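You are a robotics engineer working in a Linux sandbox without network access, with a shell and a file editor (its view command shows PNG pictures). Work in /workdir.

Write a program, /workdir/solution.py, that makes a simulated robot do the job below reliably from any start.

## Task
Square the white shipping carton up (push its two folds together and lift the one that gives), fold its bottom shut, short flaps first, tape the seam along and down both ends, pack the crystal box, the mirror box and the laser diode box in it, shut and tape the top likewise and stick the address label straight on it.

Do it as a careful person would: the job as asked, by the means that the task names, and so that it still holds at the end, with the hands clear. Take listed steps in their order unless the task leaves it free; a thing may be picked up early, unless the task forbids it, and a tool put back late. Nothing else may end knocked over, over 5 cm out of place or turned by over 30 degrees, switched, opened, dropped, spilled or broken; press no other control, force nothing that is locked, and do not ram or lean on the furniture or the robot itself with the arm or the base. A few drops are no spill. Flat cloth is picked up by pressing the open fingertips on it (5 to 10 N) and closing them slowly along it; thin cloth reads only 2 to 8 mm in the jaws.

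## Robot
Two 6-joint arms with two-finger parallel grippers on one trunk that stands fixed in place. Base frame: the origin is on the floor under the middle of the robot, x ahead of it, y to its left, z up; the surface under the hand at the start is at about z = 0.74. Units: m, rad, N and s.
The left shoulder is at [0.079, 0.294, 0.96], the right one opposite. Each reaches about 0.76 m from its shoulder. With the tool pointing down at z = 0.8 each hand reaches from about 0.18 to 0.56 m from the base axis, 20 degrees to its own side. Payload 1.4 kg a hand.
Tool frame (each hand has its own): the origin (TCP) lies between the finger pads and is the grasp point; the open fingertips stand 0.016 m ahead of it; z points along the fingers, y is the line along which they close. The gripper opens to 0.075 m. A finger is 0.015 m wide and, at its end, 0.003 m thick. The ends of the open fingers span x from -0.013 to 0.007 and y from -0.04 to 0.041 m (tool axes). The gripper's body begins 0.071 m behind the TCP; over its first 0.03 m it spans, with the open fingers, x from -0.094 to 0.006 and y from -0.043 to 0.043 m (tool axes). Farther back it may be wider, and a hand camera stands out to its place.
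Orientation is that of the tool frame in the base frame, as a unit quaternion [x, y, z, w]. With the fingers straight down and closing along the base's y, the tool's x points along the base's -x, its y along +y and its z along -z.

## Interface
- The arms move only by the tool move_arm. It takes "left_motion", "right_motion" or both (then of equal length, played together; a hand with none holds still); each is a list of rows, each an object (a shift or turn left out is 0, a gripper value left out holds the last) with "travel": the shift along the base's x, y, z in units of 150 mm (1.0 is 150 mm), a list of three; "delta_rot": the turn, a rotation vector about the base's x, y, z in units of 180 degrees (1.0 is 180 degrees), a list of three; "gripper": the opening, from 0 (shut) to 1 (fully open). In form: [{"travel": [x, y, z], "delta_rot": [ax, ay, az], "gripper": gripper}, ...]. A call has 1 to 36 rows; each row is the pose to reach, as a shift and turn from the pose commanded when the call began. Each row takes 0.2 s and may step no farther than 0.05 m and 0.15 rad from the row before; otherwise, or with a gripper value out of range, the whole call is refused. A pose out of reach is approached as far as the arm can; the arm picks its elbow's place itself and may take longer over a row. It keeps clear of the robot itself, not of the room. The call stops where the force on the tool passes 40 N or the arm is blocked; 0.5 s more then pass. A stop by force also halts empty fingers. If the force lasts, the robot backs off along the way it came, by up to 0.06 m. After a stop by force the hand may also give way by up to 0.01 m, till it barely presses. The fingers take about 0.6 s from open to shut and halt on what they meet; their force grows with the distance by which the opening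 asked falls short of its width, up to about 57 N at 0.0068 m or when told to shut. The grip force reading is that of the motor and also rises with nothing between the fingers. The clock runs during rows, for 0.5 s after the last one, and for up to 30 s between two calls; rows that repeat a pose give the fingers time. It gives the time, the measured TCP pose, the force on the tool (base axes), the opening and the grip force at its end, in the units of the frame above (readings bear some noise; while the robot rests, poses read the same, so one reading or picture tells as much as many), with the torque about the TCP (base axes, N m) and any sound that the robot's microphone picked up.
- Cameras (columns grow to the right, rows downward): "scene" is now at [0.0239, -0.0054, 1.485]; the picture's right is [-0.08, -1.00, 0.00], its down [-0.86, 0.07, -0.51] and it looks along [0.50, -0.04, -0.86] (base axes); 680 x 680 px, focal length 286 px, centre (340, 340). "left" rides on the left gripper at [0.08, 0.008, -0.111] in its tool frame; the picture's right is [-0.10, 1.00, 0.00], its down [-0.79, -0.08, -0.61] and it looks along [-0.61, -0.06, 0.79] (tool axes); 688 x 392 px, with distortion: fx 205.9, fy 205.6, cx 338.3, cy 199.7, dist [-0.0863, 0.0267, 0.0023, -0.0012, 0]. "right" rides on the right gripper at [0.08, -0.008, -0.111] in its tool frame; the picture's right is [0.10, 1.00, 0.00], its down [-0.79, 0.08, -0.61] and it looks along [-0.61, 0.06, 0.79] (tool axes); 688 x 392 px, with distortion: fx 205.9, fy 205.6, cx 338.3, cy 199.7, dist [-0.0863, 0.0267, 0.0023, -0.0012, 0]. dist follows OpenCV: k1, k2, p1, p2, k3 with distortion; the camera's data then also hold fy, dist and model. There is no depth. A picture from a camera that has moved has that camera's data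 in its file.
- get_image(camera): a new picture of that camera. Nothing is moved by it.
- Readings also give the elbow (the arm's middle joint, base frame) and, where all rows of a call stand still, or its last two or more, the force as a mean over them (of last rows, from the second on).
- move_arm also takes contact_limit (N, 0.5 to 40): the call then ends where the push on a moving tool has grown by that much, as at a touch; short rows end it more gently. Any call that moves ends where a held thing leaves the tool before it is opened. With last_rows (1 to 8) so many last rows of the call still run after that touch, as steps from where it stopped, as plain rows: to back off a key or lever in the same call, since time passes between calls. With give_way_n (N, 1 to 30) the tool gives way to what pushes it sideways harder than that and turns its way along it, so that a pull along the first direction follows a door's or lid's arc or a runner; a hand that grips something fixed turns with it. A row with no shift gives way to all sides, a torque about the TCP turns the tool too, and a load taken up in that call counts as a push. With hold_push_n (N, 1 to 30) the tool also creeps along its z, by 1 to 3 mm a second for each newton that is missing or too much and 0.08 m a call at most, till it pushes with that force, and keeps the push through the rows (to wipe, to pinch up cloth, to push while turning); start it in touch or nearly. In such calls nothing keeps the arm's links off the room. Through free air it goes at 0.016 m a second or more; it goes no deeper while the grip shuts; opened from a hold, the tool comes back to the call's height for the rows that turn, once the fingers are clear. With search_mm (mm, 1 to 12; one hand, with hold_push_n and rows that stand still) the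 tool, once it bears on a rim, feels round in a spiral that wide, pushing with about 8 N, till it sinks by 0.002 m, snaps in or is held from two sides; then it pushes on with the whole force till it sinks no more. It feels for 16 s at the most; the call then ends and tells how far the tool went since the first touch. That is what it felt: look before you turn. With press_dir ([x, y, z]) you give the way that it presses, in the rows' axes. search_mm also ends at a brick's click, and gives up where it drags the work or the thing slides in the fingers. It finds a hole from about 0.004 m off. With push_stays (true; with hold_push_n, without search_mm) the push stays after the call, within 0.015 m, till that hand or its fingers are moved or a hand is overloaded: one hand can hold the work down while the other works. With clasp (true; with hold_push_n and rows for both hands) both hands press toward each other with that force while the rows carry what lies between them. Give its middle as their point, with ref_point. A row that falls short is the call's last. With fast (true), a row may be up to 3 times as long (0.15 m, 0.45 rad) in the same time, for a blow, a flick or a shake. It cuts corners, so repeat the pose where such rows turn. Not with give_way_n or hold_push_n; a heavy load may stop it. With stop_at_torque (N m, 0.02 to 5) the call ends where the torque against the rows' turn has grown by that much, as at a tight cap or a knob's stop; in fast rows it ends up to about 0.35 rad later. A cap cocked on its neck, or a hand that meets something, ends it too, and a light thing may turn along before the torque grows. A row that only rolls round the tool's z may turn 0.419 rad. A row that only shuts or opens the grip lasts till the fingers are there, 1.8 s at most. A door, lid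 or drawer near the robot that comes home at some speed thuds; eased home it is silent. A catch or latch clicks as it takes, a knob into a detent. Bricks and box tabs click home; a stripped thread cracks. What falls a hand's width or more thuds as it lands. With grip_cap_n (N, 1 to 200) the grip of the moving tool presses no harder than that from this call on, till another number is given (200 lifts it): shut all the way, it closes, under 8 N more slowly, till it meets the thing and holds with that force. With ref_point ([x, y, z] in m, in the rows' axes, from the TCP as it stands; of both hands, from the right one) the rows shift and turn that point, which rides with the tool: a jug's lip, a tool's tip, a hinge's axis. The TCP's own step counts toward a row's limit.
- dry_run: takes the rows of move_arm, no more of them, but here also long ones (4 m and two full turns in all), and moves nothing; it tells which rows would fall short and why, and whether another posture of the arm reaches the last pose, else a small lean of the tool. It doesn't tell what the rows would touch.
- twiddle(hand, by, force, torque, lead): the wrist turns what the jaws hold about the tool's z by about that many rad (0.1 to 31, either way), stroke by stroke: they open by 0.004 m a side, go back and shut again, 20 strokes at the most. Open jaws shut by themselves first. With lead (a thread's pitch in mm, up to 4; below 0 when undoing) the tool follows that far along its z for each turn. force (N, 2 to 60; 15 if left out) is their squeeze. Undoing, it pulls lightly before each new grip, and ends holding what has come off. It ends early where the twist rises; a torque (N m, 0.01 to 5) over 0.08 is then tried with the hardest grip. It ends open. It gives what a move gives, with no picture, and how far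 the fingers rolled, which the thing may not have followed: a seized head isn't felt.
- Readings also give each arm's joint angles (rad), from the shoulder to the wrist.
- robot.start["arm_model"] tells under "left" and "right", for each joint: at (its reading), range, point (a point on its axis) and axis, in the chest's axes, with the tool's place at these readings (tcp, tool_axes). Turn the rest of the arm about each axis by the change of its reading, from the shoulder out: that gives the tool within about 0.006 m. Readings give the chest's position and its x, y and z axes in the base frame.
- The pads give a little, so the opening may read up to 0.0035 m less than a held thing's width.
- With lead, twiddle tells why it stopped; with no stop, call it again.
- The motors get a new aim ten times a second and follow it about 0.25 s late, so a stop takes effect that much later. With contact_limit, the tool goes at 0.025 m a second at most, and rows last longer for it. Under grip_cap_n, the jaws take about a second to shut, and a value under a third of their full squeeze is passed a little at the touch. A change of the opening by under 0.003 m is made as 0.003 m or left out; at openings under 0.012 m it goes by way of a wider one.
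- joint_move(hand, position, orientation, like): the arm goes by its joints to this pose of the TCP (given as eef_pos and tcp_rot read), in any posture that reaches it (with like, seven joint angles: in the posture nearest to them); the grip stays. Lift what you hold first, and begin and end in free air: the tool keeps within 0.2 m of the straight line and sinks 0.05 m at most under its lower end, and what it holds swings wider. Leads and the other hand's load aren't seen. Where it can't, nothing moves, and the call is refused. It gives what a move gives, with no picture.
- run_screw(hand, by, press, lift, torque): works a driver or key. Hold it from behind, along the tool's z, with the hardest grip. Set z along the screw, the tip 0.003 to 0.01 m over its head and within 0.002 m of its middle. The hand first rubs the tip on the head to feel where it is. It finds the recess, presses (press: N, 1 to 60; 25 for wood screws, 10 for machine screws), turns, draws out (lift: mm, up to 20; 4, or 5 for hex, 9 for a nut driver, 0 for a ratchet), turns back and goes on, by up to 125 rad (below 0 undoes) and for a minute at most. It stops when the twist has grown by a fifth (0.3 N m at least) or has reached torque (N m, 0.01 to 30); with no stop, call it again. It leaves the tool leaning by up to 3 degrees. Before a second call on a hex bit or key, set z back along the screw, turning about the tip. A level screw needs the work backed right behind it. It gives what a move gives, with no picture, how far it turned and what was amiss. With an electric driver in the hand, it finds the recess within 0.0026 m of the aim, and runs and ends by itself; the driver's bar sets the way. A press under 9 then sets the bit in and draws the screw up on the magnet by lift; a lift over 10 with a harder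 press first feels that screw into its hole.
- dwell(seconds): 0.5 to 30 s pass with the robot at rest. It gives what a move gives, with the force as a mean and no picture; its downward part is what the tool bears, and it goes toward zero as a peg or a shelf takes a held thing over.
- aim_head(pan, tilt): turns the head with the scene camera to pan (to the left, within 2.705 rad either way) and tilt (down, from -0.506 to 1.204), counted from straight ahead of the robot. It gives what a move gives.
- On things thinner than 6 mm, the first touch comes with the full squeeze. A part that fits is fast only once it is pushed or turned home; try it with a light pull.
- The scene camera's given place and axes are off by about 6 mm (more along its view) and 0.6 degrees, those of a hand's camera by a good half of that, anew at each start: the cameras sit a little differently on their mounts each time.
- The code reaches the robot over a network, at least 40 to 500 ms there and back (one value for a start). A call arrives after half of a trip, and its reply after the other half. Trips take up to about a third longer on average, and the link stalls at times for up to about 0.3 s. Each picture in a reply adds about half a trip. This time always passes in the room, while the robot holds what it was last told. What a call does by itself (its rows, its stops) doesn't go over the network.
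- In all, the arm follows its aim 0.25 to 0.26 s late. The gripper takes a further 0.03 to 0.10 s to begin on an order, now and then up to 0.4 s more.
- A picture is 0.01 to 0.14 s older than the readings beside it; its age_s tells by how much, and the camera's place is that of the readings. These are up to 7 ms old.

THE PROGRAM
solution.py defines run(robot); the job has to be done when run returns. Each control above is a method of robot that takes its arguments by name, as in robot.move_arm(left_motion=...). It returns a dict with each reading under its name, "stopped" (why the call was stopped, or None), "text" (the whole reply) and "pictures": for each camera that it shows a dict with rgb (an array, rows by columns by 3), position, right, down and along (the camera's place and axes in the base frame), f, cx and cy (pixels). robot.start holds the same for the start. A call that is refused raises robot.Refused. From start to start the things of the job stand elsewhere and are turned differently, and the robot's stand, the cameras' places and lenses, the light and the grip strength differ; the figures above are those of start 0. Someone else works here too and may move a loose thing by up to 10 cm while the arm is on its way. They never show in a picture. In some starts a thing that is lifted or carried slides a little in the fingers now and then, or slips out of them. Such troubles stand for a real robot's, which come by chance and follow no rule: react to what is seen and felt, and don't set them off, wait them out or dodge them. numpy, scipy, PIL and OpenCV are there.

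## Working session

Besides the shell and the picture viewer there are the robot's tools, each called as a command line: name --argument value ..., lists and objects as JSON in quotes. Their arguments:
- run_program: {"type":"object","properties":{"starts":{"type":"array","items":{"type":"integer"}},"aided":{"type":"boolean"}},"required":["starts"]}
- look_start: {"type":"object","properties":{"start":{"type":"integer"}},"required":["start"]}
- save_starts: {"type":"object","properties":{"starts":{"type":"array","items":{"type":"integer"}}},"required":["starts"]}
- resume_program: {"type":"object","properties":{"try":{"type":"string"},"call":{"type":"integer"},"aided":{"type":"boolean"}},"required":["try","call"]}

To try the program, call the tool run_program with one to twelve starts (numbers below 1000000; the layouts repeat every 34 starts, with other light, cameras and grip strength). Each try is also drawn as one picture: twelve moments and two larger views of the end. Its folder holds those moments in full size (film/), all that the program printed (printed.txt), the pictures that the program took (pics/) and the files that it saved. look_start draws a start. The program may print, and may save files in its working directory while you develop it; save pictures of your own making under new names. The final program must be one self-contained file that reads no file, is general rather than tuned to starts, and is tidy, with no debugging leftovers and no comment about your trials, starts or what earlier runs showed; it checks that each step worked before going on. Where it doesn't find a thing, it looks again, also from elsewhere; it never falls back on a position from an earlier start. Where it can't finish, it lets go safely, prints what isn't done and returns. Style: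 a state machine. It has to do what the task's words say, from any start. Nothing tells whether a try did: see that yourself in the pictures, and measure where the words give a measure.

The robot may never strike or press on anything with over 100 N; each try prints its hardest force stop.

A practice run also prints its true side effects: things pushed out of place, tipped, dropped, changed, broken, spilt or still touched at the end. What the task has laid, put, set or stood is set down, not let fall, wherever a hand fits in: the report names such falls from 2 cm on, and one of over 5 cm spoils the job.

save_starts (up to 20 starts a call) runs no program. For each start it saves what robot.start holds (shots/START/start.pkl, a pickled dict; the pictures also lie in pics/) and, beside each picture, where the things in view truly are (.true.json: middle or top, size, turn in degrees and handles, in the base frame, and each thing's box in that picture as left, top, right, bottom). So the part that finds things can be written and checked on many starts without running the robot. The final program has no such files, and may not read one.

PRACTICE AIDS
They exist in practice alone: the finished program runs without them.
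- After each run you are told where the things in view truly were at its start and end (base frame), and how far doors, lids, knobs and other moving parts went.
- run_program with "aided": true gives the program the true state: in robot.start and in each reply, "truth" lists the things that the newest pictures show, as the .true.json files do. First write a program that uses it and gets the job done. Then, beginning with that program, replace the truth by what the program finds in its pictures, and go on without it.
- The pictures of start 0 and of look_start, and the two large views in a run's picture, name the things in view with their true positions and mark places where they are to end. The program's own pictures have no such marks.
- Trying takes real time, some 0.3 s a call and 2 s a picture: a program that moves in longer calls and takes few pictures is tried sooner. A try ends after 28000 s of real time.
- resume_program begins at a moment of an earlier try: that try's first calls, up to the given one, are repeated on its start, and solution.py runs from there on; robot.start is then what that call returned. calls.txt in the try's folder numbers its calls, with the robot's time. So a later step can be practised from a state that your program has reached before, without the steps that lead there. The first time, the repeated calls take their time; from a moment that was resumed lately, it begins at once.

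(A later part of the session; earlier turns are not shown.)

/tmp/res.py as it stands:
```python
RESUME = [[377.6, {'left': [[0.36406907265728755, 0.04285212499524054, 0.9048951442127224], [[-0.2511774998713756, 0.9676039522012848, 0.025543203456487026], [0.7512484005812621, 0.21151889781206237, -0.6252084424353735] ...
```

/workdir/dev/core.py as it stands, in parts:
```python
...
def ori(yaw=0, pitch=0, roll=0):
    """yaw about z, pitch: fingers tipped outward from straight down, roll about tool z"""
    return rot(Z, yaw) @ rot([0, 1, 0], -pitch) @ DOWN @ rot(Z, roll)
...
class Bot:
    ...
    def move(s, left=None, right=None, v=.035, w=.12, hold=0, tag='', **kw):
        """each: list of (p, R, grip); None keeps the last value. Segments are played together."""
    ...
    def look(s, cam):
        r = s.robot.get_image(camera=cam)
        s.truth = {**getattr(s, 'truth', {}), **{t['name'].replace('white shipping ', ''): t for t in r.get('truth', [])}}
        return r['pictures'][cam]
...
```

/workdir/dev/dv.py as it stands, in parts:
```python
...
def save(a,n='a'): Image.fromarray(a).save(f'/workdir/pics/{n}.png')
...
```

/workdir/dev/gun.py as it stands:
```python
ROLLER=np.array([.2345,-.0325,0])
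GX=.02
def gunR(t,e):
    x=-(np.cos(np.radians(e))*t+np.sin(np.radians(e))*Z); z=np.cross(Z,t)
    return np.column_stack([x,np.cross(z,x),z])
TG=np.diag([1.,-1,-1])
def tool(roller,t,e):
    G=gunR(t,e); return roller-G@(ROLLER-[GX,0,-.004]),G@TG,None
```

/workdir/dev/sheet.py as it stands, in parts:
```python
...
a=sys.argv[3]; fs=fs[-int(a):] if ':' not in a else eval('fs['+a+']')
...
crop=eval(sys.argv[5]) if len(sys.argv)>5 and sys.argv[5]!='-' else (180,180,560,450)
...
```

```bash
cd /workdir; ls runs | tail -5; ls runs/040*; ls runs/040*/film runs/040*/pics; cat dev/aid.py; cat dev/e14.py
```

```text
036_start20
037_start20
038_start20
039_start20
040_start20
calls.txt
cmds.txt
film
film.png
pics
printed.txt
solution.py
runs/040_start20/film:
00_380s.png
01_380s.png
02_380s.png
03_401s.png
04_401s.png
05_403s.png
06_403s.png
07_408s.png
08_408s.png
09_414s.png
10_414s.png
11_414s.png

runs/040_start20/pics:
216_right.json
216_right.png
217_scene.json
217_scene.png
225_left.json
225_left.png
229_left.json
229_left.png
233_left.json
233_left.png
234_scene.json
234_scene.png
237_left.json
237_left.png
238_scene.json
238_scene.png
240_left.json
240_left.png
241_scene.json
241_scene.png
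def TR(b):
    return {t['name'].replace('white shipping ', ''): t for t in b.r.get('truth', [])}
def trs(b, more=()):
    T = TR(b); o = ''
    if 'carton' in T: t = T['carton']; o += f"C{t['centre']} y{t['yaw']:.0f} t{t['tilt']}"
    A = {k.split()[1][:2] + k.split()[2][0]: t['now'] for k, t in T.items() if 'now' in t}
    if 'baw' in A: o += f" w{180 - A['baw']:.0f}"
    for k in sorted(A, key=lambda k: k[::-1]):
        if k[2] != 'w' and abs(A[k]) > 2.5: o += f' {k}={A[k]:.0f}'
    for k, t in T.items():
        if k in more: o += f" {k[:8]}{t['centre']} y{t['yaw']} t{t['tilt']}"
    return o
def tr(b, more=()): print('   T:', trs(b, more))
def run(robot):
    b=Bot(robot); b.verbose=False
    def loc():
        b.look('scene')
        t=b.truth['carton']; M=rot(Z,t['yaw']+90); C=np.array(t['centre'])+M@[.0765,0,0]; C[2]=.915; return C,M
    def A(h,x,y,z,th=0,g=0,f=0,tilt=45):
        return at(C+M@[x,y,z],M@rot([0,1,0],-th)@ori(-90*SIDE[h],tilt),[.003,f*g/2,.016],g)
    b.r=robot.dwell(seconds=10); C,M=loc()
    b.move(left=[A('left',.03,.03,.06),A('left',0,.08,.08,0,.06)],right=[A('right',-.03,-.03,.06),([.35,-.25,1.0],ori(40,30))],v=.02,tag='up')
    b.move(right=[([.35,-.42,.93],ori(0,0),.075)]); tr(b)
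    y=-3; H=np.array([.559,-.506,.769])-rot(Z,y)@[.0938,.0174,0]
    P=H+rot(Z,y)@[GX,0,-.004]
    b.go("right",P+[0,0,.08],ori(y,18),.05); b.go('right',P,v=.015); b.go('right',None,None,0,hold=3,grip_cap_n=200)
    Q=np.array([.42,-.42,P[2]])
    b.move(right=[(P+.06*Z,),(Q+.06*Z,ori(-110,18)),(Q+.003*Z,)],v=.02); b.go('right',None,None,.05,hold=3); b.look('right')
    b.go('right',Q+.08*Z); b.look('right'); b.look('scene')
    t=b.truth.get('red tape gun',{'handles':[Q-rot(Z,-110)@[GX,0,-.004]],'yaw':-110}); H=np.array(t['handles'][0]); y=t['yaw']; print(t)
    P=H+rot(Z,y)@[GX,0,-.004]
    b.move(right=[(P+.08*Z,ori(-20,0)),(P+.08*Z,ori(y+180,0))]); b.go('right',P,v=.015); b.go('right',None,None,0,hold=3)
    C,M=loc(); T=M[:,1]
    b.move(right=[(P+.15*Z,),([.46,-.45,1.03],ori(40,40)),tool(C-.2*T-.05*Z,T,105)])
    b.track(left=[A('left',0,.075,z,0,g) for z,g in ((.06,.06),(.04,.06),(.025,.055),(.01,.045),(0,.04),(0,.04))],right=[tool(C-.16*T-.05*Z,T,105)],limit=.06,tag='press'); b.look('scene'); print(b.truth.get('red tape gun')); b.look('right')
```

View /workdir/runs/040_start20/film.png

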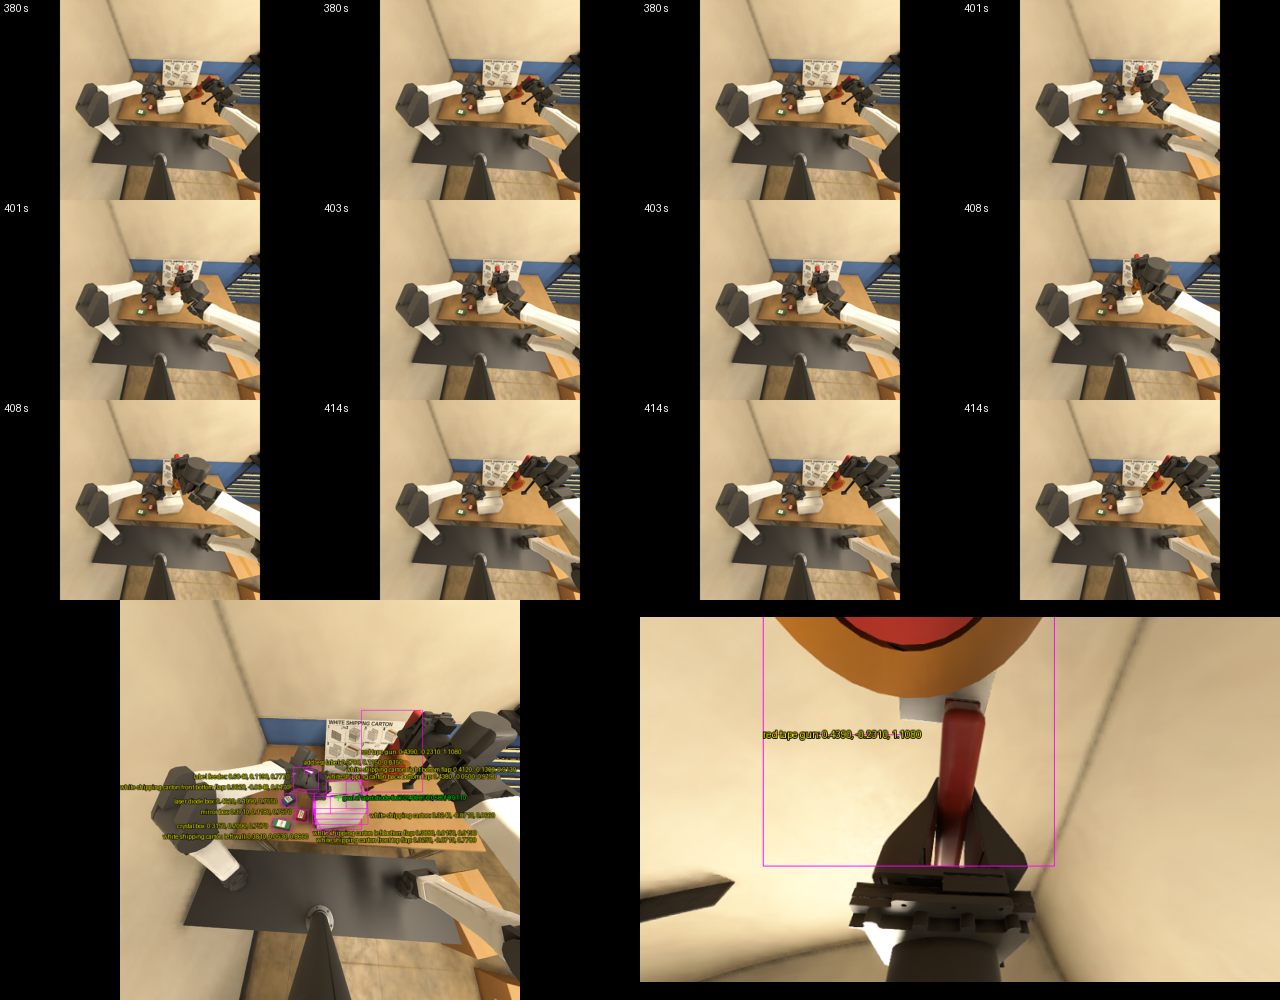

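View /workdir/start0/pics/000_scene.png

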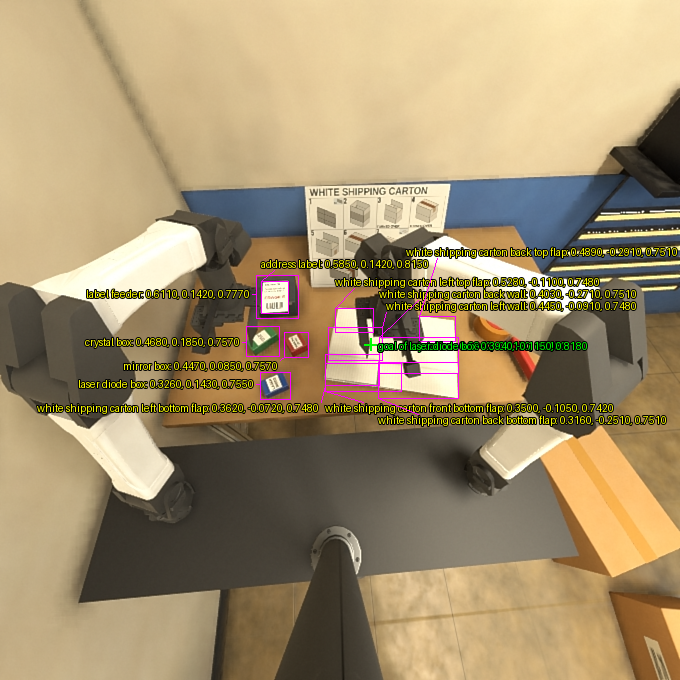

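```bash
cd /workdir; cat dev/sheet.py; cat runs/040_start20/printed.txt | tail -20; python3 -c "
from PIL import Image
ims=[Image.open(f'runs/040_start20/pics/{n}_left.png') for n in (225,229,233,237,240)]
W=Image.new('RGB',(1500,1000))
for i,im in enumerate(ims):
    im=im.rotate(180).crop((220,60,470,310)).resize((500,500),Image.LANCZOS)
    W.paste(im,((i%3)*500,(i//3)*500))
W.save('pics/a.png')"
```

```text
import sys,glob,os
from PIL import Image, ImageDraw
# sheet.py run pattern lastN [cols] [crop] [scale]
runs=sorted(glob.glob('/workdir/runs/*'),key=lambda d:int(os.path.basename(d).split('_')[0]))
run=runs[-1] if sys.argv[1]=='last' else [r for r in runs if os.path.basename(r).startswith(sys.argv[1])][-1]
fs=[]
for p in sys.argv[2].split(','): fs+=glob.glob(run+'/pics/*'+p+'.png')
fs=sorted(set(fs),key=lambda f:int(os.path.basename(f).split('_')[0]))
a=sys.argv[3]; fs=fs[-int(a):] if ':' not in a else eval('fs['+a+']')
cols=int(sys.argv[4]) if len(sys.argv)>4 else 3
crop=eval(sys.argv[5]) if len(sys.argv)>5 and sys.argv[5]!='-' else (180,180,560,450)
sc=float(sys.argv[6]) if len(sys.argv)>6 else 1
w,h=int((crop[2]-crop[0])*sc),int((crop[3]-crop[1])*sc)
W=Image.new('RGB',(w*cols,h*((len(fs)+cols-1)//cols)))
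for i,f in enumerate(fs):
    im=Image.open(f)
    if 'scene' in f: im=im.crop(crop)
    else: im=im.rotate(180); cw=min(688,int(392*w/h)); im=im.crop((344-cw//2,0,344+cw//2,392))
    im=im.resize((w,h),Image.LANCZOS); ImageDraw.Draw(im).text((3,3),os.path.basename(f)[:-4],fill=(255,0,255)); W.paste(im,((i%cols)*w,(i//cols)*h))
W.save('/workdir/pics/a.png'); print(run,len(fs),W.size)
-0.13 -0.06 108 [  -4. -134.  -61.] [ 1.1 -1.4 -3. ] [-0.06, -0.01, 0.05]  []
-0.09 -0.06 108 [   3. -125.  -67.] [ 1.8 -2.6 -3.6] [-0.55, -0.16, 0.06]  []
-0.08 -0.06 108 [   5. -123.  -68.] [ 2.3 -3.8 -3.9] [-0.66, -0.14, 0.1]  []
-0.08 -0.02 108 [  -0. -122.  -39.] [ 0.7 -3.3 -6.5] [-0.64, -0.14, 0.01]  []
-0.085 0.02 108 [   1. -122.    2.] [ 0.6 -2.5 -6.4] [-0.59, -0.17, 0.0]  []
-0.1 0.04 108 [   2. -112.   34.] [-1.1  0.5 -4.8] [-0.05, -0.05, -0.06]  []
-0.09 0.045 105 [ -1. -99.  36.] [ 0.9 -0.8 -4.6] [0.04, -0.08, 0.04]  []
-0.08 0.02 100 [ 11. -86.  33.] [ 1.6 -1.   0.8] [0.13, 0.14, 0.07]  []
-0.07 -0.02 95 [ 32. -74.  29.] [-1.1  0.2  2.7] [0.19, 0.24, 0.0]  []
-0.05 -0.03 90 [ 39. -54.  29.] [ 0.2 -1.3  1.4] [0.13, -0.03, 0.07]  []
-0.02 -0.03 85 [ 39. -24.  29.] [ 1.7 -0.6  2. ] [0.06, -0.13, 0.07]  []
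0 -0.03 85 [38. -3. 29.] [-0.3 -1.6  1.9] [0.07, -0.05, 0.04]  []
0 0.03 85 [ 10. -20.  35.] [-1.  -2.5 -5.7] [0.17, -0.03, 0.0]  []
0 0.08 85 [ 11. -20.  85.] [-1.5 -2.1 -7.6] [0.18, -0.01, 0.0]  []
-0.1 0.08 100 [   1. -109.   72.] [ 1.5  1.4 -1.5] [-0.02, 0.06, -0.09]  []
```

View /workdir/pics/a.png

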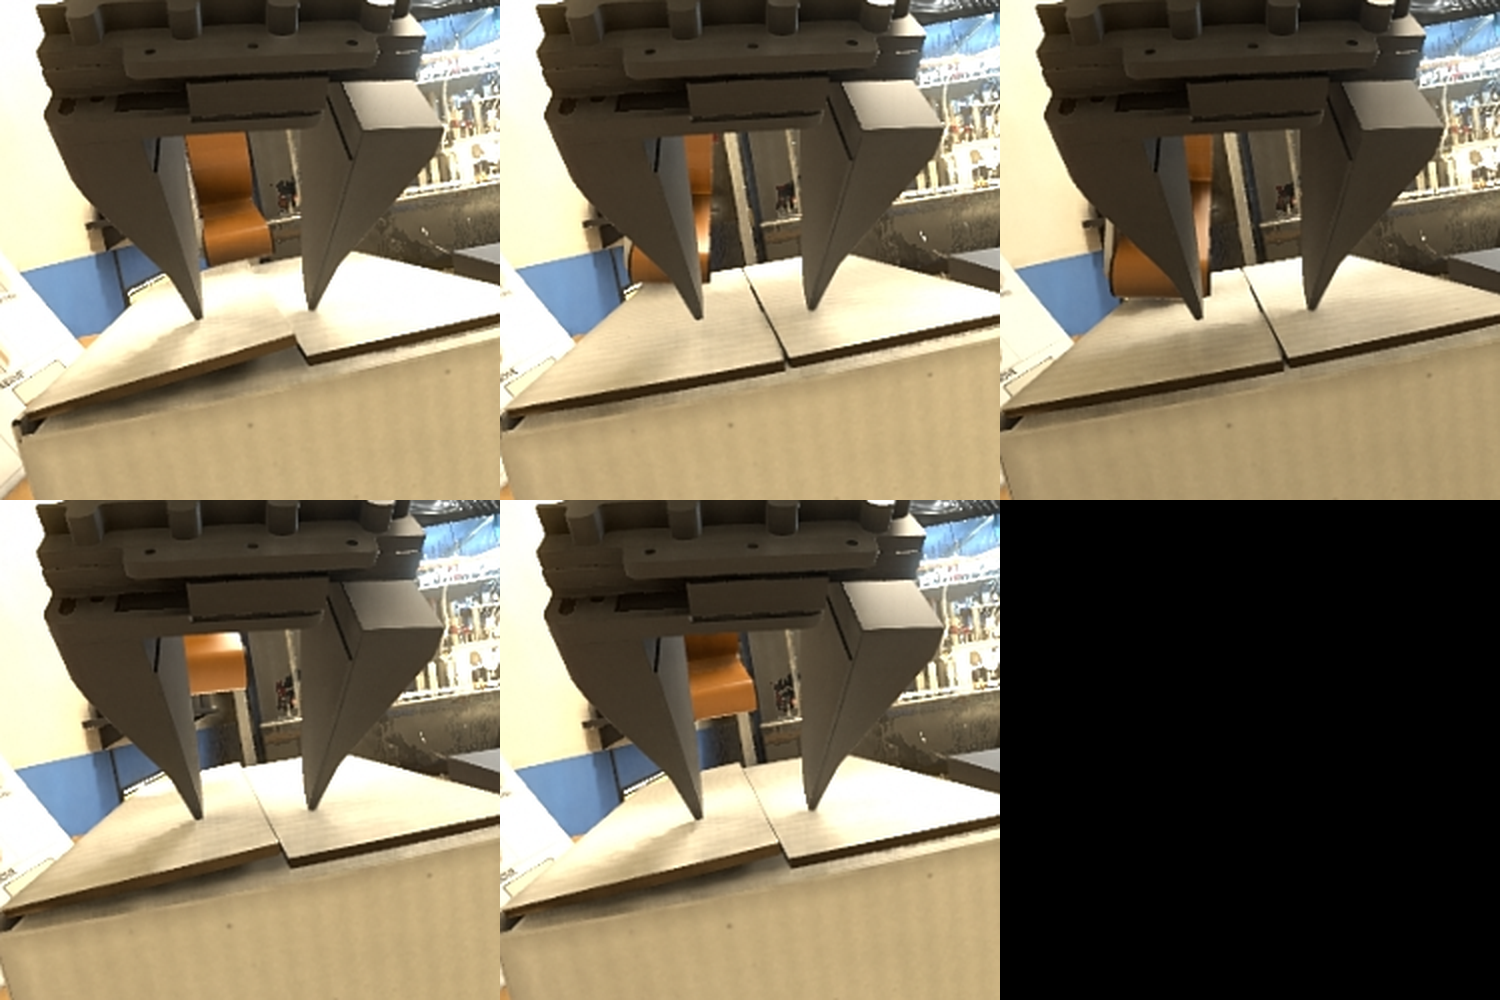

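```bash
cd /workdir; cat dev/mkr.sh; cat > dev/e16.py <<'E'
def run(robot):
    b=Bot(robot); b.verbose=True
    b.move(right=[([.42,-.36,1.08],ori(60,30)),([.45,-.40,1.0],ori(80,10))]); b.look('right')
    b.move(right=[([.47,-.36,.95],ori(90,-5))]); b.look('right'); b.look('scene')
E
dev/mkr.sh 040 191 core.py aid.py gun.py e16.py; tail -3 runs/040_start20/calls.txt
```

```text
#!/bin/bash
# usage: mkr.sh run call files...  -> solution.py with the commanded pose of that moment
cd /workdir/dev; r=$1; c=$2; shift 2
python3 - "$r" "$c" > /tmp/res.py <<'P'
import sys,glob
d=glob.glob('/workdir/runs/'+sys.argv[1]+'*')[0]
t=[float(l.split()[1]) for l in open(d+'/calls.txt') if l.split()[0]==sys.argv[2]][0]
L=[eval(l)[:2] for l in open(d+'/cmds.txt')]
print('RESUME =',[l for l in L if l[0]<=t+.01][-1:])
P
cat /tmp/res.py "$@" > /workdir/solution.py; python3 -m py_compile /workdir/solution.py
189 413.4 s move_arm
190 413.7 s get_image
191 414.1 s get_image
```

resume_program --try "040_start20" --call 191 --aided true

```text
start 20: the program ran to its end; ended at 422 s after 5 calls; force stops 0; side effects: pk carton back bottom is still touched; pk carton front bottom is still touched; pk gun is still touched; picture: runs/041_start20/film.png
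truly, at the start (base frame, m): white shipping carton middle [0.41, -0.111, 0.742], turned -88.0 degrees; crystal box middle [0.315, 0.209, 0.757], turned 171.0 degrees; white shipping carton inside top [0.365, -0.113, 0.818], turned -88.0 degrees; mirror box middle [0.371, 0.118, 0.757], turned -10.0 degrees; laser diode box middle [0.462, 0.199, 0.755], turned 42.0 degrees; address label middle [0.578, 0.125, 0.815], turned -105.0 degrees; white shipping carton front bottom flap middle [0.321, -0.114, 0.742], turned to 0.0 degrees (shut 90.0, open 0.0); white shipping carton left bottom flap middle [0.324, -0.079, 0.748], turned to 0.0 degrees (shut 90.0, open 0.0); white shipping carton back bottom flap middle [0.326, -0.264, 0.751], turned to 0.0 degrees (shut 90.0, open 0.0); white shipping carton left wall middle [0.409, -0.076, 0.748], turned to 2.0 degrees (shut 90.0, open 0.0); white shipping carton back wall middle [0.415, -0.261, 0.751], turned to 178.0 degrees (shut 90.0, open 0.0); white shipping carton left top flap middle [0.493, -0.073, 0.748], turned to 0.0 degrees (shut 90.0, open 0.0); white shipping carton front top flap middle [0.498, -0.108, 0.742], turned to 0.0 degrees (shut 90.0, open 0.0); white shipping carton back top flap middle [0.503, -0.258, 0.751], turned to 0.0 degrees (shut 90.0, open 0.0); label feeder middle [0.604, 0.119, 0.777], turned -105.0 degrees
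truly, at the end (base frame, m): white shipping carton middle [0.324, -0.071, 0.866], turned -80.0 degrees; crystal box middle [0.315, 0.209, 0.757], turned 171.0 degrees; white shipping carton inside top [0.4, -0.058, 0.911], turned -80.0 degrees; mirror box middle [0.371, 0.118, 0.757], turned -10.0 degrees; laser diode box middle [0.462, 0.199, 0.755], turned 42.0 degrees; address label middle [0.578, 0.125, 0.815], turned -105.0 degrees; white shipping carton left bottom flap middle [0.388, 0.015, 0.913], turned to 90.0 degrees (shut 90.0, open 0.0); white shipping carton back bottom flap middle [0.438, -0.05, 0.92], turned to 86.4 degrees (shut 90.0, open 0.0); white shipping carton left wall middle [0.381, 0.053, 0.866], turned to 90.3 degrees (shut 90.0, open 0.0); white shipping carton front bottom flap middle [0.362, -0.064, 0.917], turned to 90.3 degrees (shut 90.0, open 0.0); red tape gun middle [0.487, -0.437, 0.947], turned -88.0 degrees; white shipping carton back wall middle [0.476, -0.044, 0.866], turned to 89.7 degrees (shut 90.0, open 0.0); white shipping carton right bottom flap middle [0.412, -0.13, 0.913], turned to 90.0 degrees (shut 90.0, open 0.0); white shipping carton left top flap middle [0.382, 0.052, 0.782], turned to 1.3 degrees (shut 90.0, open 0.0); white shipping carton front top flap middle [0.325, -0.071, 0.778], turned to 0.5 degrees (shut 90.0, open 0.0); white shipping carton right wall middle [0.419, -0.168, 0.866], turned to 90.3 degrees (shut 90.0, open 0.0)
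truly, parts that move: white shipping carton front bottom flap turns from 90 (shut) to 0 (open) degrees: 0 at the start, 0 to 90.3 on the way, 90.3 at the end; white shipping carton left bottom flap turns from 90 (shut) to 0 (open) degrees: 0 at the start, 0 to 90 on the way, 90 at the end; white shipping carton back bottom flap turns from 90 (shut) to 0 (open) degrees: 0 at the start, 0 to 90.3 on the way, 86.4 at the end; white shipping carton left wall turns from 90 (shut) to 0 (open) degrees: 2 at the start, 2 to 90.3 on the way, 90.3 at the end; white shipping carton back wall turns from 90 (shut) to 0 (open) degrees: 178 at the start, 89.7 to 178 on the way, 89.7 at the end; white shipping carton left top flap turns from 90 (shut) to 0 (open) degrees: 0 at the start, 0 to 1.3 on the way, 1.3 at the end; white shipping carton front top flap turns from 90 (shut) to 0 (open) degrees: 0 at the start, 0 to 1.3 on the way, 0.5 at the end; white shipping carton back top flap turns from 90 (shut) to 0 (open) degrees: 0 at the start, 0 to 1.8 on the way, 1.8 at the end
!! reach  right 12 18 [ 0.42 -0.36  1.08] [-0.28523655  0.37404519  0.97016107  1.66190248  0.50735026 -1.29725829]
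[417.7]  r: p[0.42, -0.343, 1.081] e[-30, 57, 81] a34.7 F[-0.6, 0.1, -3.8] g0.0218/53.9  right hand out of reach, approached as far as the arm can: row 13 (row 13: joint 4 at its end (1 is at the shoulder); short by 0.016 m and 0.122 rad)
!! 417.7  ['right hand out of reach, approached as far as the arm can: row 13 (row 13: joint 4 at its end (1 is at the shoulder); short by 0.016 m and 0.122 rad)']
[420.5]  r: p[0.467, -0.354, 0.945] e[-3, 7, -5] a4.1 F[5.2, -1.2, -2.6] g0.0218/54.1
```

```bash
cd /workdir; python3 dev/sheet.py last right 2 2 "(0,0,688,392)" 1.1
```

```text
/workdir/runs/041_start20 2 (1512, 431)
```

View /workdir/pics/a.png

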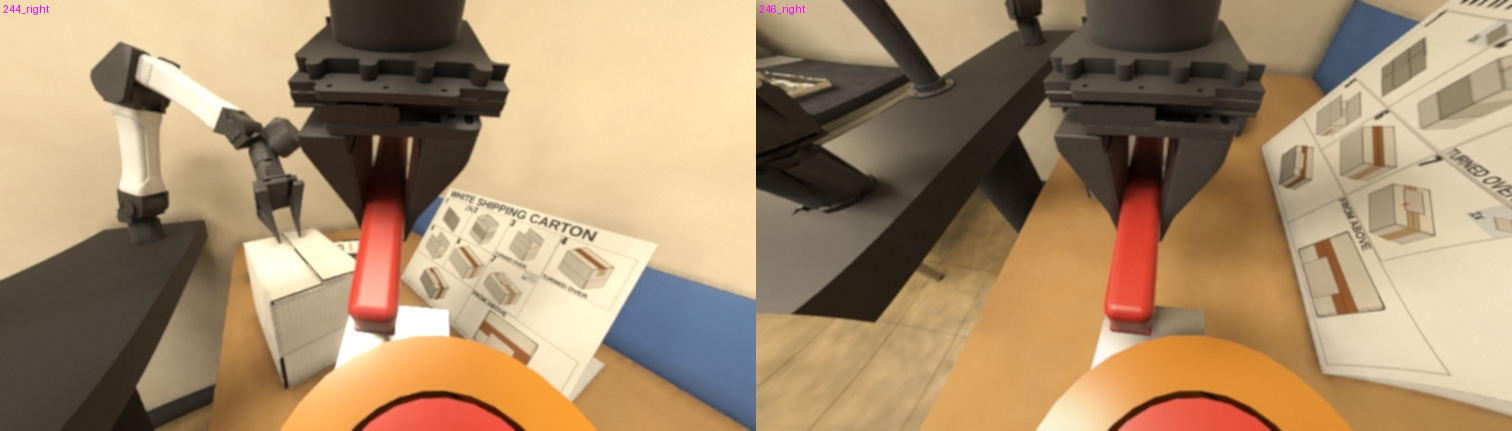

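```bash
cd /workdir; for d in runs/*; do echo $d $(ls $d/pics 2>/dev/null | grep -c png) $(grep -c -i gun $d/solution.py); done; ls pics
```

```text
runs/002_start1 3
runs/004_start1 10 0
runs/005_start1 14 0
runs/006_start1 21 3
runs/007_start1 5 1
runs/008_start20 11 0
runs/009_start20 2 0
runs/010_start20 4 0
runs/011_start20 10 6
runs/012_start20 10 6
runs/013_start20 8 5
runs/014_start20 6 3
runs/015_start20 7 0
runs/016_start20 8 0
runs/017_start20 7 0
runs/018_start20 4 0
runs/019_start20 6 0
runs/020_start20 7 0
runs/021_start20 7 0
runs/022_start20 5 0
runs/023_start20 6 0
runs/024_start20 4 0
runs/025_start20 4 0
runs/026_start20 3 0
runs/027_start20 4 0
runs/028_start20 4 0
runs/029_start20 6 0
runs/030_start20 1 0
runs/031_start20 4 0
runs/032_start20 4 0
runs/033_start20 6 0
runs/034_start20 4 0
runs/035_start20 3 0
runs/036_start20 3 5
runs/037_start20 2 5
runs/038_start20 8 4
runs/039_start20 7 2
runs/040_start20 10 2
runs/041_start20 4 2
a.png
b.png
sheet0.png
sheet1.png
sheet2.pnggrep: runs/002_start1/solution.py: No such file or directory
```

```bash
cd /workdir; cat runs/006_start1/solution.py | tail -22; python3 dev/sheet.py 006 right,left 12 3 "(0,0,560,392)" 0.9
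```

```text
        s.truth = {t['name'].replace('white shipping ', ''): t for t in r.get('truth', [])}
        return r['pictures'][cam]
def run(robot):
    b=Bot(robot)
    b.move(left=[([.25,.36,.98],ori(0,10))],right=[([.33,-.1,1.1],ori(30,50))])
    b.go('right',[.30,.05,1.25],ori(60,90,0)); b.look('scene')
    b.go('right',[.30,.05,1.25],ori(60,90,-90)); b.look('scene')
    b.go('right',None,None,0,hold=3); b.look('scene')
    b.go('right',[.30,.05,1.25],ori(60,90,0)); b.look('scene')
    b.go('right',[.30,.05,1.25],ori(60,90,90)); b.look('scene')
    b.go('right',[.33,-.1,1.1],ori(30,50),.075)
    b.go('right',[.35,-.4,.93],ori(0,0)); b.look('right'); b.look('scene')
    t=b.truth['red tape gun']; H=np.array(t['handles'][0]); y=t['yaw']
    d=rot(Z,y)[:,0]; H=H+.02*d
    b.go('right',H+[0,0,.08],ori(y,0)); b.go('right',H+[0,0,-.004],v=.015); b.look('right')
    b.go('right',None,None,0,hold=4); b.look('right'); print(b.truth.get('red tape gun'))
    b.go('right',H+[0,0,.1],v=.015,hold=3); b.look('right'); print(b.truth.get('red tape gun'))
    b.go('right',[.33,-.2,1.0],ori(40,20))
    b.go('right',[.25,-.1,1.15],ori(60,50)); b.look('scene');b.look('right')
    b.go('right',[.25,-.05,1.2],ori(60,80,-80)); b.look('scene');b.look('right')
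    b.go('right',[.25,-.05,1.2],ori(60,80,0)); b.look('scene');b.look('right')
    b.go('right',[.25,-.05,1.2],ori(60,80,80)); b.look('scene');b.look('right')
/workdir/runs/006_start1 10 (1512, 1408)
```

View /workdir/pics/a.png

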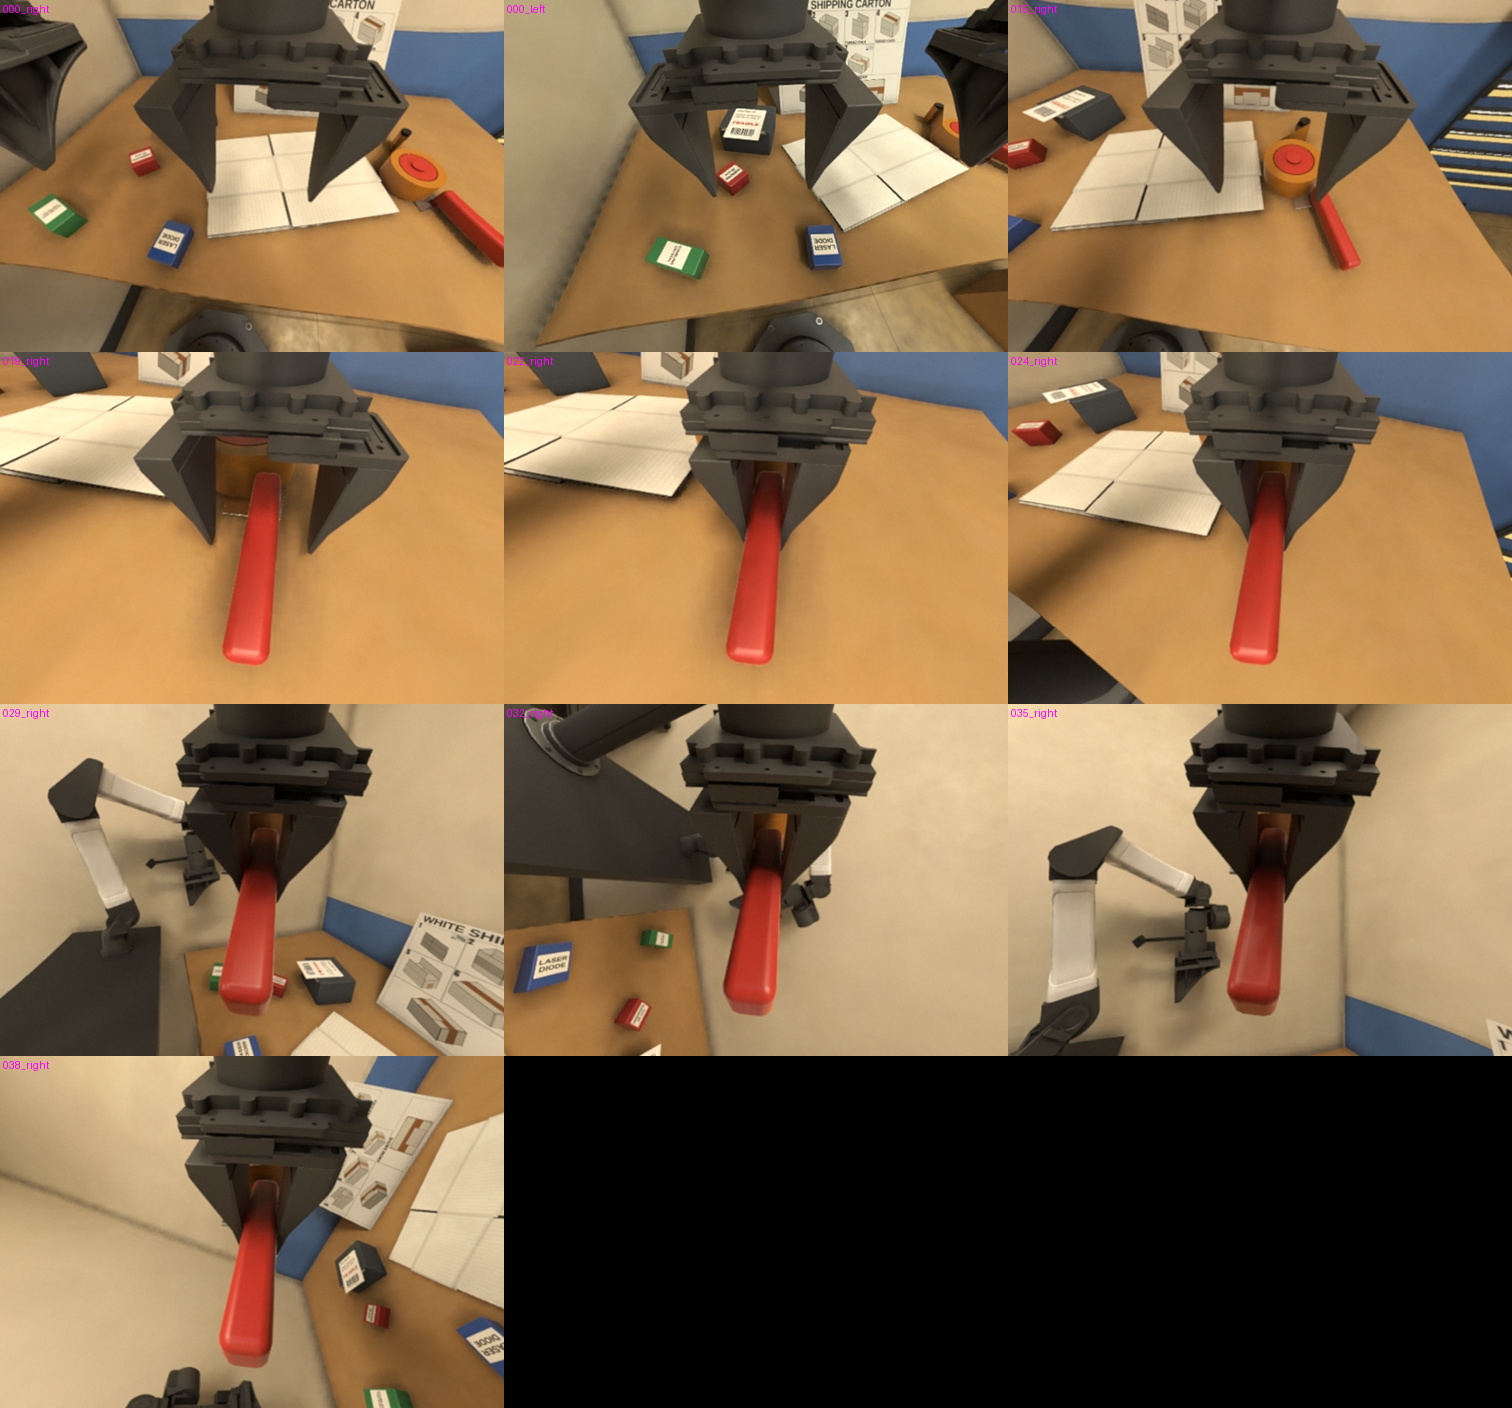

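```bash
cd /workdir; python3 dev/sheet.py 006 scene 4 2 "(100,0,600,400)" 1.5;  ls runs/007*/pics runs/01[1-4]*/pics | grep png | tr '\n' ' '
```

```text
/workdir/runs/006_start1 4 (1500, 1200)
028_right.png 032_scene.png 034_scene.png 036_scene.png 038_scene.png 000_left.png 000_right.png 000_scene.png 002_right.png 010_right.png 022_scene.png 023_left.png 029_left.png 038_left.png 039_scene.png 000_left.png 000_right.png 000_scene.png 002_right.png 010_right.png 022_scene.png 023_left.png 029_left.png 038_left.png 039_scene.png 040_scene.png 047_scene.png 049_left.png 055_left.png 064_left.png 065_scene.png 067_left.png 068_scene.png 076_left.png 079_left.png 084_left.png 085_scene.png 089_left.png 090_scene.png 
```

View /workdir/pics/a.png

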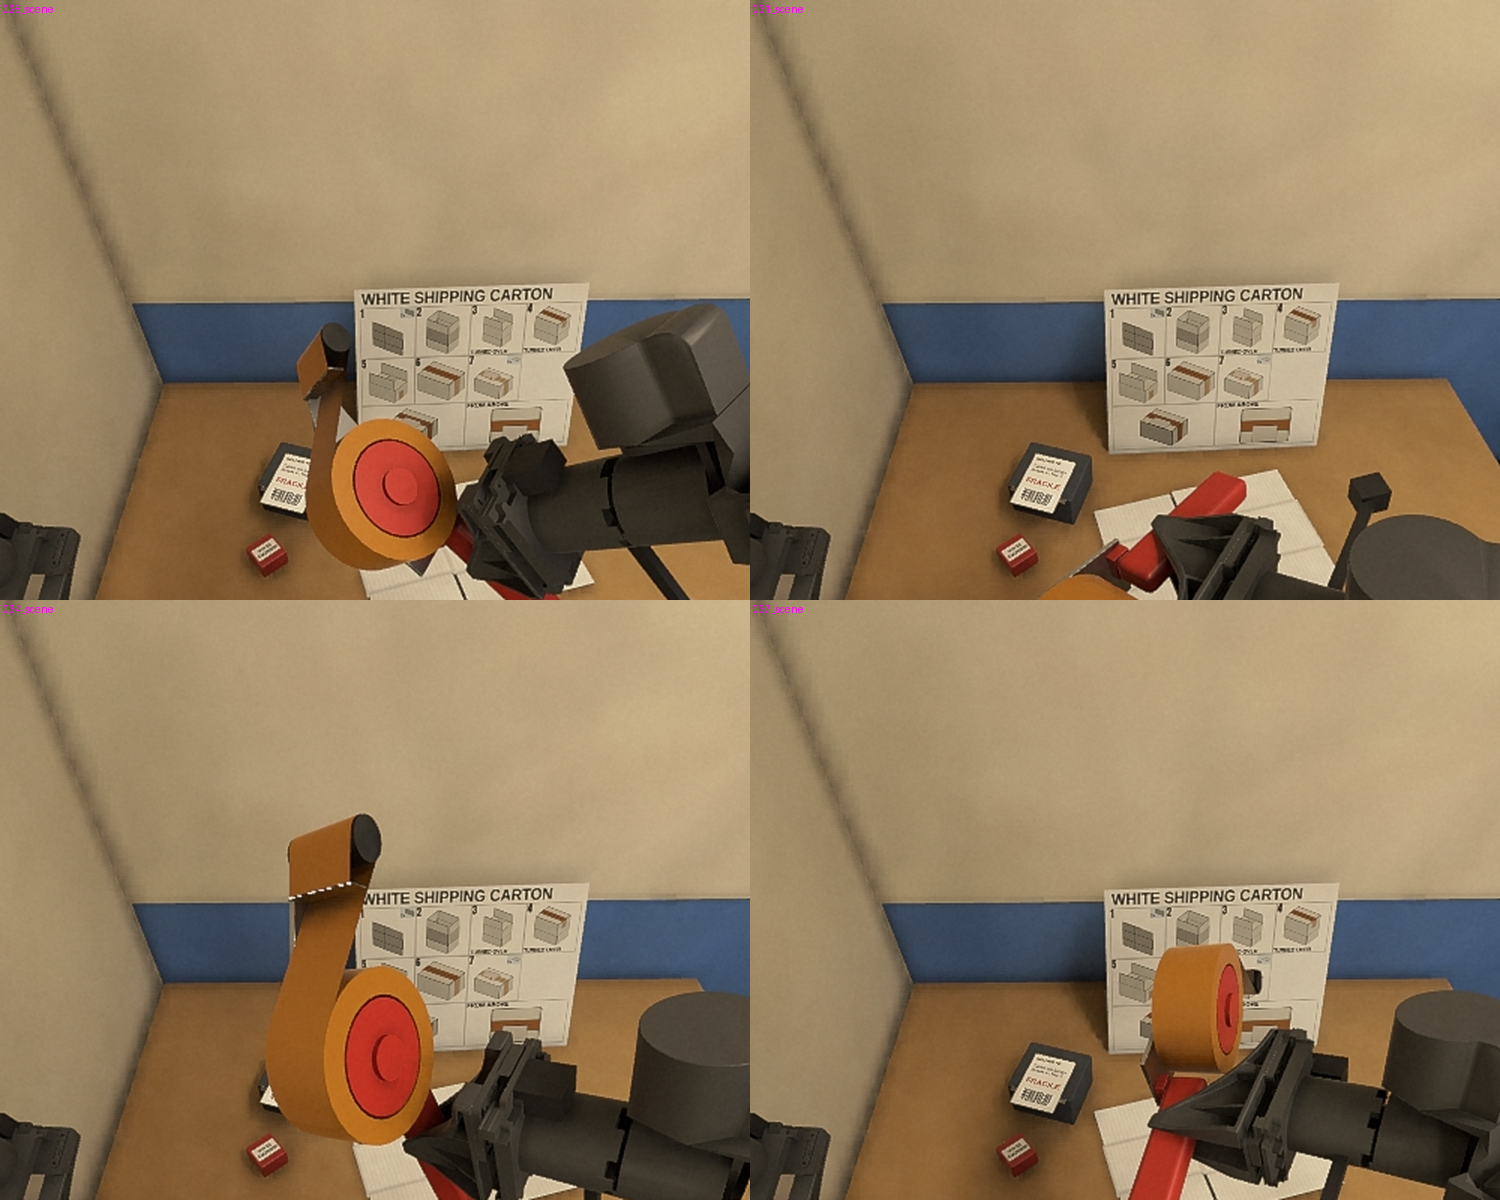

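```bash
cd /workdir; for r in 012 013 014; do echo == $r; sed -n '/^def run/,$p' runs/${r}_start20/solution.py; cut -c1-170 runs/${r}_start20/printed.txt | tail -14; done
```

```text
== 012
def run(robot):
    b=Bot(robot)
    b.move(left=[([.27,.33,.98],ori(0,10))],right=[([.35,-.42,.93],ori(0,0))])
    b.look('right'); t=b.truth['red tape gun']; H=np.array(t['handles'][0]); y=t['yaw']
    P=H+rot(Z,y)@[GX,0,-.004]
    b.go("right",P+[0,0,.08],ori(y,18),.05); b.go('right',P,v=.015); b.go('right',None,None,0,hold=3)
    Q=np.array([.42,-.45,P[2]])
    b.move(right=[(P+.06*Z,),(Q+.06*Z,ori(-110,18)),(Q+.003*Z,)],v=.02); b.go('right',None,None,.05,hold=3); b.look('right')
    b.go('right',Q+.08*Z); 
    t=b.truth['red tape gun']; H=np.array(t['handles'][0]); y=t['yaw']; print(t)
    P=H+rot(Z,y)@[GX,0,-.004]
    b.move(right=[(P+.08*Z,ori(-20,0)),(P+.08*Z,ori(y+180,0))]); b.go('right',P,v=.015); b.go('right',None,None,0,hold=3)
    Y=np.array([0,1.,0])
    b.move(right=[(P+.15*Z,),([.46,-.45,1.03],ori(40,40)),tool(np.array([.52,-.56,.83]),Y,90)])
    b.go('left',[.50,-.12,.90],ori(-90,50))
    settle(b,'right',*tool(np.array([.52,-.56,.80]),Y,90)); b.look('scene'); print(b.truth.get('red tape gun')); b.look('left')
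    p,R=b.cmd['right']
    for dz in (.03,.045,.06,.075):
        b.go('right',p-dz*Z,v=.005)
    b.look('left')
    for dy in (.02,.04,.06,.09,.12,.15):
        b.go('right',p-.075*Z+dy*Y,v=.006)
    b.look('left'); b.look('scene')
[37.9]  l: p[0.501, -0.119, 0.902] e[1, 1, 2] a0.5 F[-7.8, 5.7, -0.8] g0.0750/0.2 
[38.9]  r: p[0.526, -0.593, 0.999] e[-2, 5, -34] a7.1 F[2.9, -2.0, -3.9] g0.0218/54.3 
[40.0]  r: p[0.524, -0.592, 0.995] e[-2, 5, -39] a7.9 F[-2.9, 1.8, -3.2] g0.0218/54.0 
{'name': 'red tape gun', 'centre': [0.522, -0.606, 0.928], 'size': [0.307, 0.125, 0.058], 'yaw': 114.0, 'tilt': 89, 'foot_top_z': [0.772, 1.084], 'handles': [[0.524, -0.5
[42.9]  r: p[0.526, -0.596, 1.005] e[0, 1, 1] a1.6 F[0.5, 0.1, 1.4] g0.0218/53.5 
[44.3]  r: p[0.527, -0.597, 1.006] e[1, 0, 17] a1.9 F[0.2, 0.3, 3.8] g0.0218/53.8 
[45.7]  r: p[0.528, -0.598, 1.006] e[3, -1, 32] a4.5 F[0.5, -0.2, 4.4] g0.0218/53.5 
[47.2]  r: p[0.528, -0.6, 1.005] e[2, -3, 46] a7.3 F[-1.6, 2.9, 7.7] g0.0218/54.0 
[49.4]  r: p[0.527, -0.587, 1.005] e[1, -10, 46] a9.5 F[-0.1, -1.9, 5.9] g0.0218/54.1 
[51.0]  r: p[0.528, -0.568, 1.004] e[2, -11, 46] a10.2 F[0.1, -1.5, 3.6] g0.0218/54.1 
[52.6]  r: p[0.529, -0.549, 1.004] e[3, -12, 45] a10.1 F[0.4, -1.5, 3.1] g0.0218/53.6 
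[54.4]  r: p[0.529, -0.518, 1.004] e[3, -11, 45] a10.0 F[-0.1, -2.3, 4.3] g0.0218/54.0 
[56.2]  r: p[0.529, -0.486, 1.004] e[3, -10, 45] a9.7 F[0.1, -1.2, 4.5] g0.0218/53.1 
[58.1]  r: p[0.53, -0.456, 1.004] e[4, -9, 45] a9.5 F[0.7, -1.2, 4.4] g0.0218/53.8 
== 013
def run(robot):
    b=Bot(robot); Y=np.array([0,1.,0])
    p,R=b.cmd['right']
    b.go('left',[.44,.0,.80],ori(-90,35),v=.03)
    b.go('right',p+.10*Z,rot([0,1,0],-14)@R)
    settle(b,'right',*tool(np.array([.46,-.34,.80]),Y,90),n=3); b.look('scene'); print(b.truth.get('red tape gun'))
    b.go('left',[.44,-.02,.745],v=.01); b.look('left')
    p,R=b.cmd['right']; R=rot([0,1,0],6)@R
    for dz in (.03,.06,.08,.10):
        b.go('right',p-dz*Z,R,v=.005)
    b.look('left')
    for dy in (.02,.04,.06,.09,.12,.15):
        b.go('right',p-.1*Z+dy*Y,v=.006)
    b.look('left'); b.look('scene'); tr(b,['red tape gun']); print(b.truth.keys())
    b.go('right',p-.0*Z+.17*Y,v=.006);b.look('left'); b.look('scene')
[68.5]  l: p[0.447, -0.024, 0.768] e[7, -4, 23] a2.1 F[-3.5, 4.8, 8.8] g0.0750/0.0 
[71.3]  r: p[0.463, -0.372, 1.02] e[-10, 12, -80] a16.3 F[-0.4, -0.8, -7.7] g0.0218/54.1 
[73.3]  r: p[0.467, -0.375, 1.016] e[-6, 9, -53] a11.7 F[-0.2, 0.7, -1.3] g0.0218/53.9 
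[75.0]  r: p[0.471, -0.374, 1.016] e[-2, 10, -33] a7.9 F[-0.1, -0.6, 2.5] g0.0218/54.5 
[76.6]  r: p[0.474, -0.376, 1.016] e[1, 8, -13] a4.8 F[-0.1, 0.1, 5.9] g0.0218/54.3 
[78.8]  r: p[0.475, -0.36, 1.017] e[2, 3, -13] a4.1 F[-0.2, -2.6, 3.0] g0.0218/54.3 
[80.4]  r: p[0.475, -0.339, 1.017] e[2, 5, -13] a4.7 F[2.4, -1.5, 2.7] g0.0218/54.3 
[82.0]  r: p[0.475, -0.318, 1.016] e[2, 6, -13] a5.1 F[1.5, -1.5, 2.9] g0.0218/53.9 
[83.8]  r: p[0.474, -0.287, 1.016] e[1, 7, -13] a6.0 F[-0.3, -1.5, 3.5] g0.0218/54.0 
[85.6]  r: p[0.473, -0.257, 1.016] e[0, 6, -14] a6.8 F[1.0, -1.8, 3.0] g0.0218/54.4 
[87.4]  r: p[0.473, -0.226, 1.015] e[0, 7, -14] a7.7 F[-0.6, -1.8, 4.4] g0.0218/54.2 
   T: C[0.417, -0.127, 0.742] y-89.0 t0 lew=2 let=0 frt=0 red tape[0.474, -0.245, 0.907] y-5.0 t92 leb=0 frb=0 baw=178 bat=0 bab=0
dict_keys(['carton', 'crystal box', 'carton inside', 'mirror box', 'laser diode box', 'address label', 'carton left wall', 'carton left top flap', 'carton front top flap'
[92.5]  r: p[0.464, -0.205, 1.046] e[-9, 8, -83] a15.0 F[-2.0, -2.2, -4.4] g0.0218/54.3 
== 014
def run(robot):
    b=Bot(robot); Y=np.array([0,1.,0])
    p,R=b.pose('right')
    robot.joint_move(hand='right',position=[.5,-.3,1.09],orientation=Rot.from_matrix(ori(0,85)).as_quat().tolist()); b.cmd['right']=(np.array([.5,-.3,1.09]),ori(0,85))
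    def press(y,e,d,**k):
        p,R=tool(np.array([.45,y,.765-d]),Y,e); b.go('right',p,rot([0,1,0],d*60)@R,tag=f'y{y} e{e} d{d}',**k)
    press(-.35,90,-.07); press(-.35,90,.07,v=.006); press(-.28,90,.07,v=.006); b.look('left'); 
    press(-.35,90,.07,v=.006); b.look('left')
    press(-.33,115,.04,v=.006,w=.04); press(-.33,128,.04,v=.006,w=.04);press(-.26,128,.04,v=.006); b.look('left'); b.look('scene')
    press(-.26,50,.02,v=.01,w=.05); press(-.18,50,.02,v=.006); b.look('left'); b.look('scene')
[95.2] y-0.35 e90 d-0.07 r: p[0.45, -0.382, 1.042] e[-4, 1, -39] a7.6 F[2.4, 0.8, -5.2] g0.0218/54.0 
[100.8] y-0.35 e90 d0.07 r: p[0.467, -0.386, 1.014] e[13, -4, 72] a14.3 F[-0.9, -0.1, 10.7] g0.0218/54.3 
[104.0] y-0.28 e90 d0.07 r: p[0.468, -0.318, 1.013] e[14, -5, 72] a14.7 F[0.8, -2.0, 6.6] g0.0218/54.2 
[107.7] y-0.35 e90 d0.07 r: p[0.467, -0.381, 1.013] e[13, 1, 71] a14.0 F[-0.1, 2.0, 9.1] g0.0218/54.0 
[111.7] y-0.33 e115 d0.04 r: p[0.461, -0.469, 0.967] e[7, -6, 32] a6.4 F[1.3, 0.8, 5.4] g0.0218/54.4 
[114.6] y-0.33 e128 d0.04 r: p[0.459, -0.509, 0.921] e[5, -2, 22] a5.0 F[0.0, -1.7, 4.6] g0.0218/54.1 
[117.8] y-0.26 e128 d0.04 r: p[0.464, -0.449, 0.933] e[10, -12, 34] a6.1 F[0.5, -2.0, 9.3] g0.0218/53.9 
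!! reach y-0.26 e50 d0.02 right 4 32 [ 0.454 -0.389  0.908] [-0.43863576  0.40151618  2.75509961 -1.5428711   0.43636152  0.43228252]
[126.2] y-0.26 e50 d0.02 r: p[0.457, -0.123, 0.971] e[3, 3, 16] a3.2 F[0.5, -2.6, 3.3] g0.0218/53.7 
[129.2] y-0.18 e50 d0.02 r: p[0.454, -0.081, 0.958] e[0, -35, 4] a4.6 F[-1.7, -5.4, 2.6] g0.0218/53.9  right hand out of reach, approached as far as the arm can: row 11 (
```

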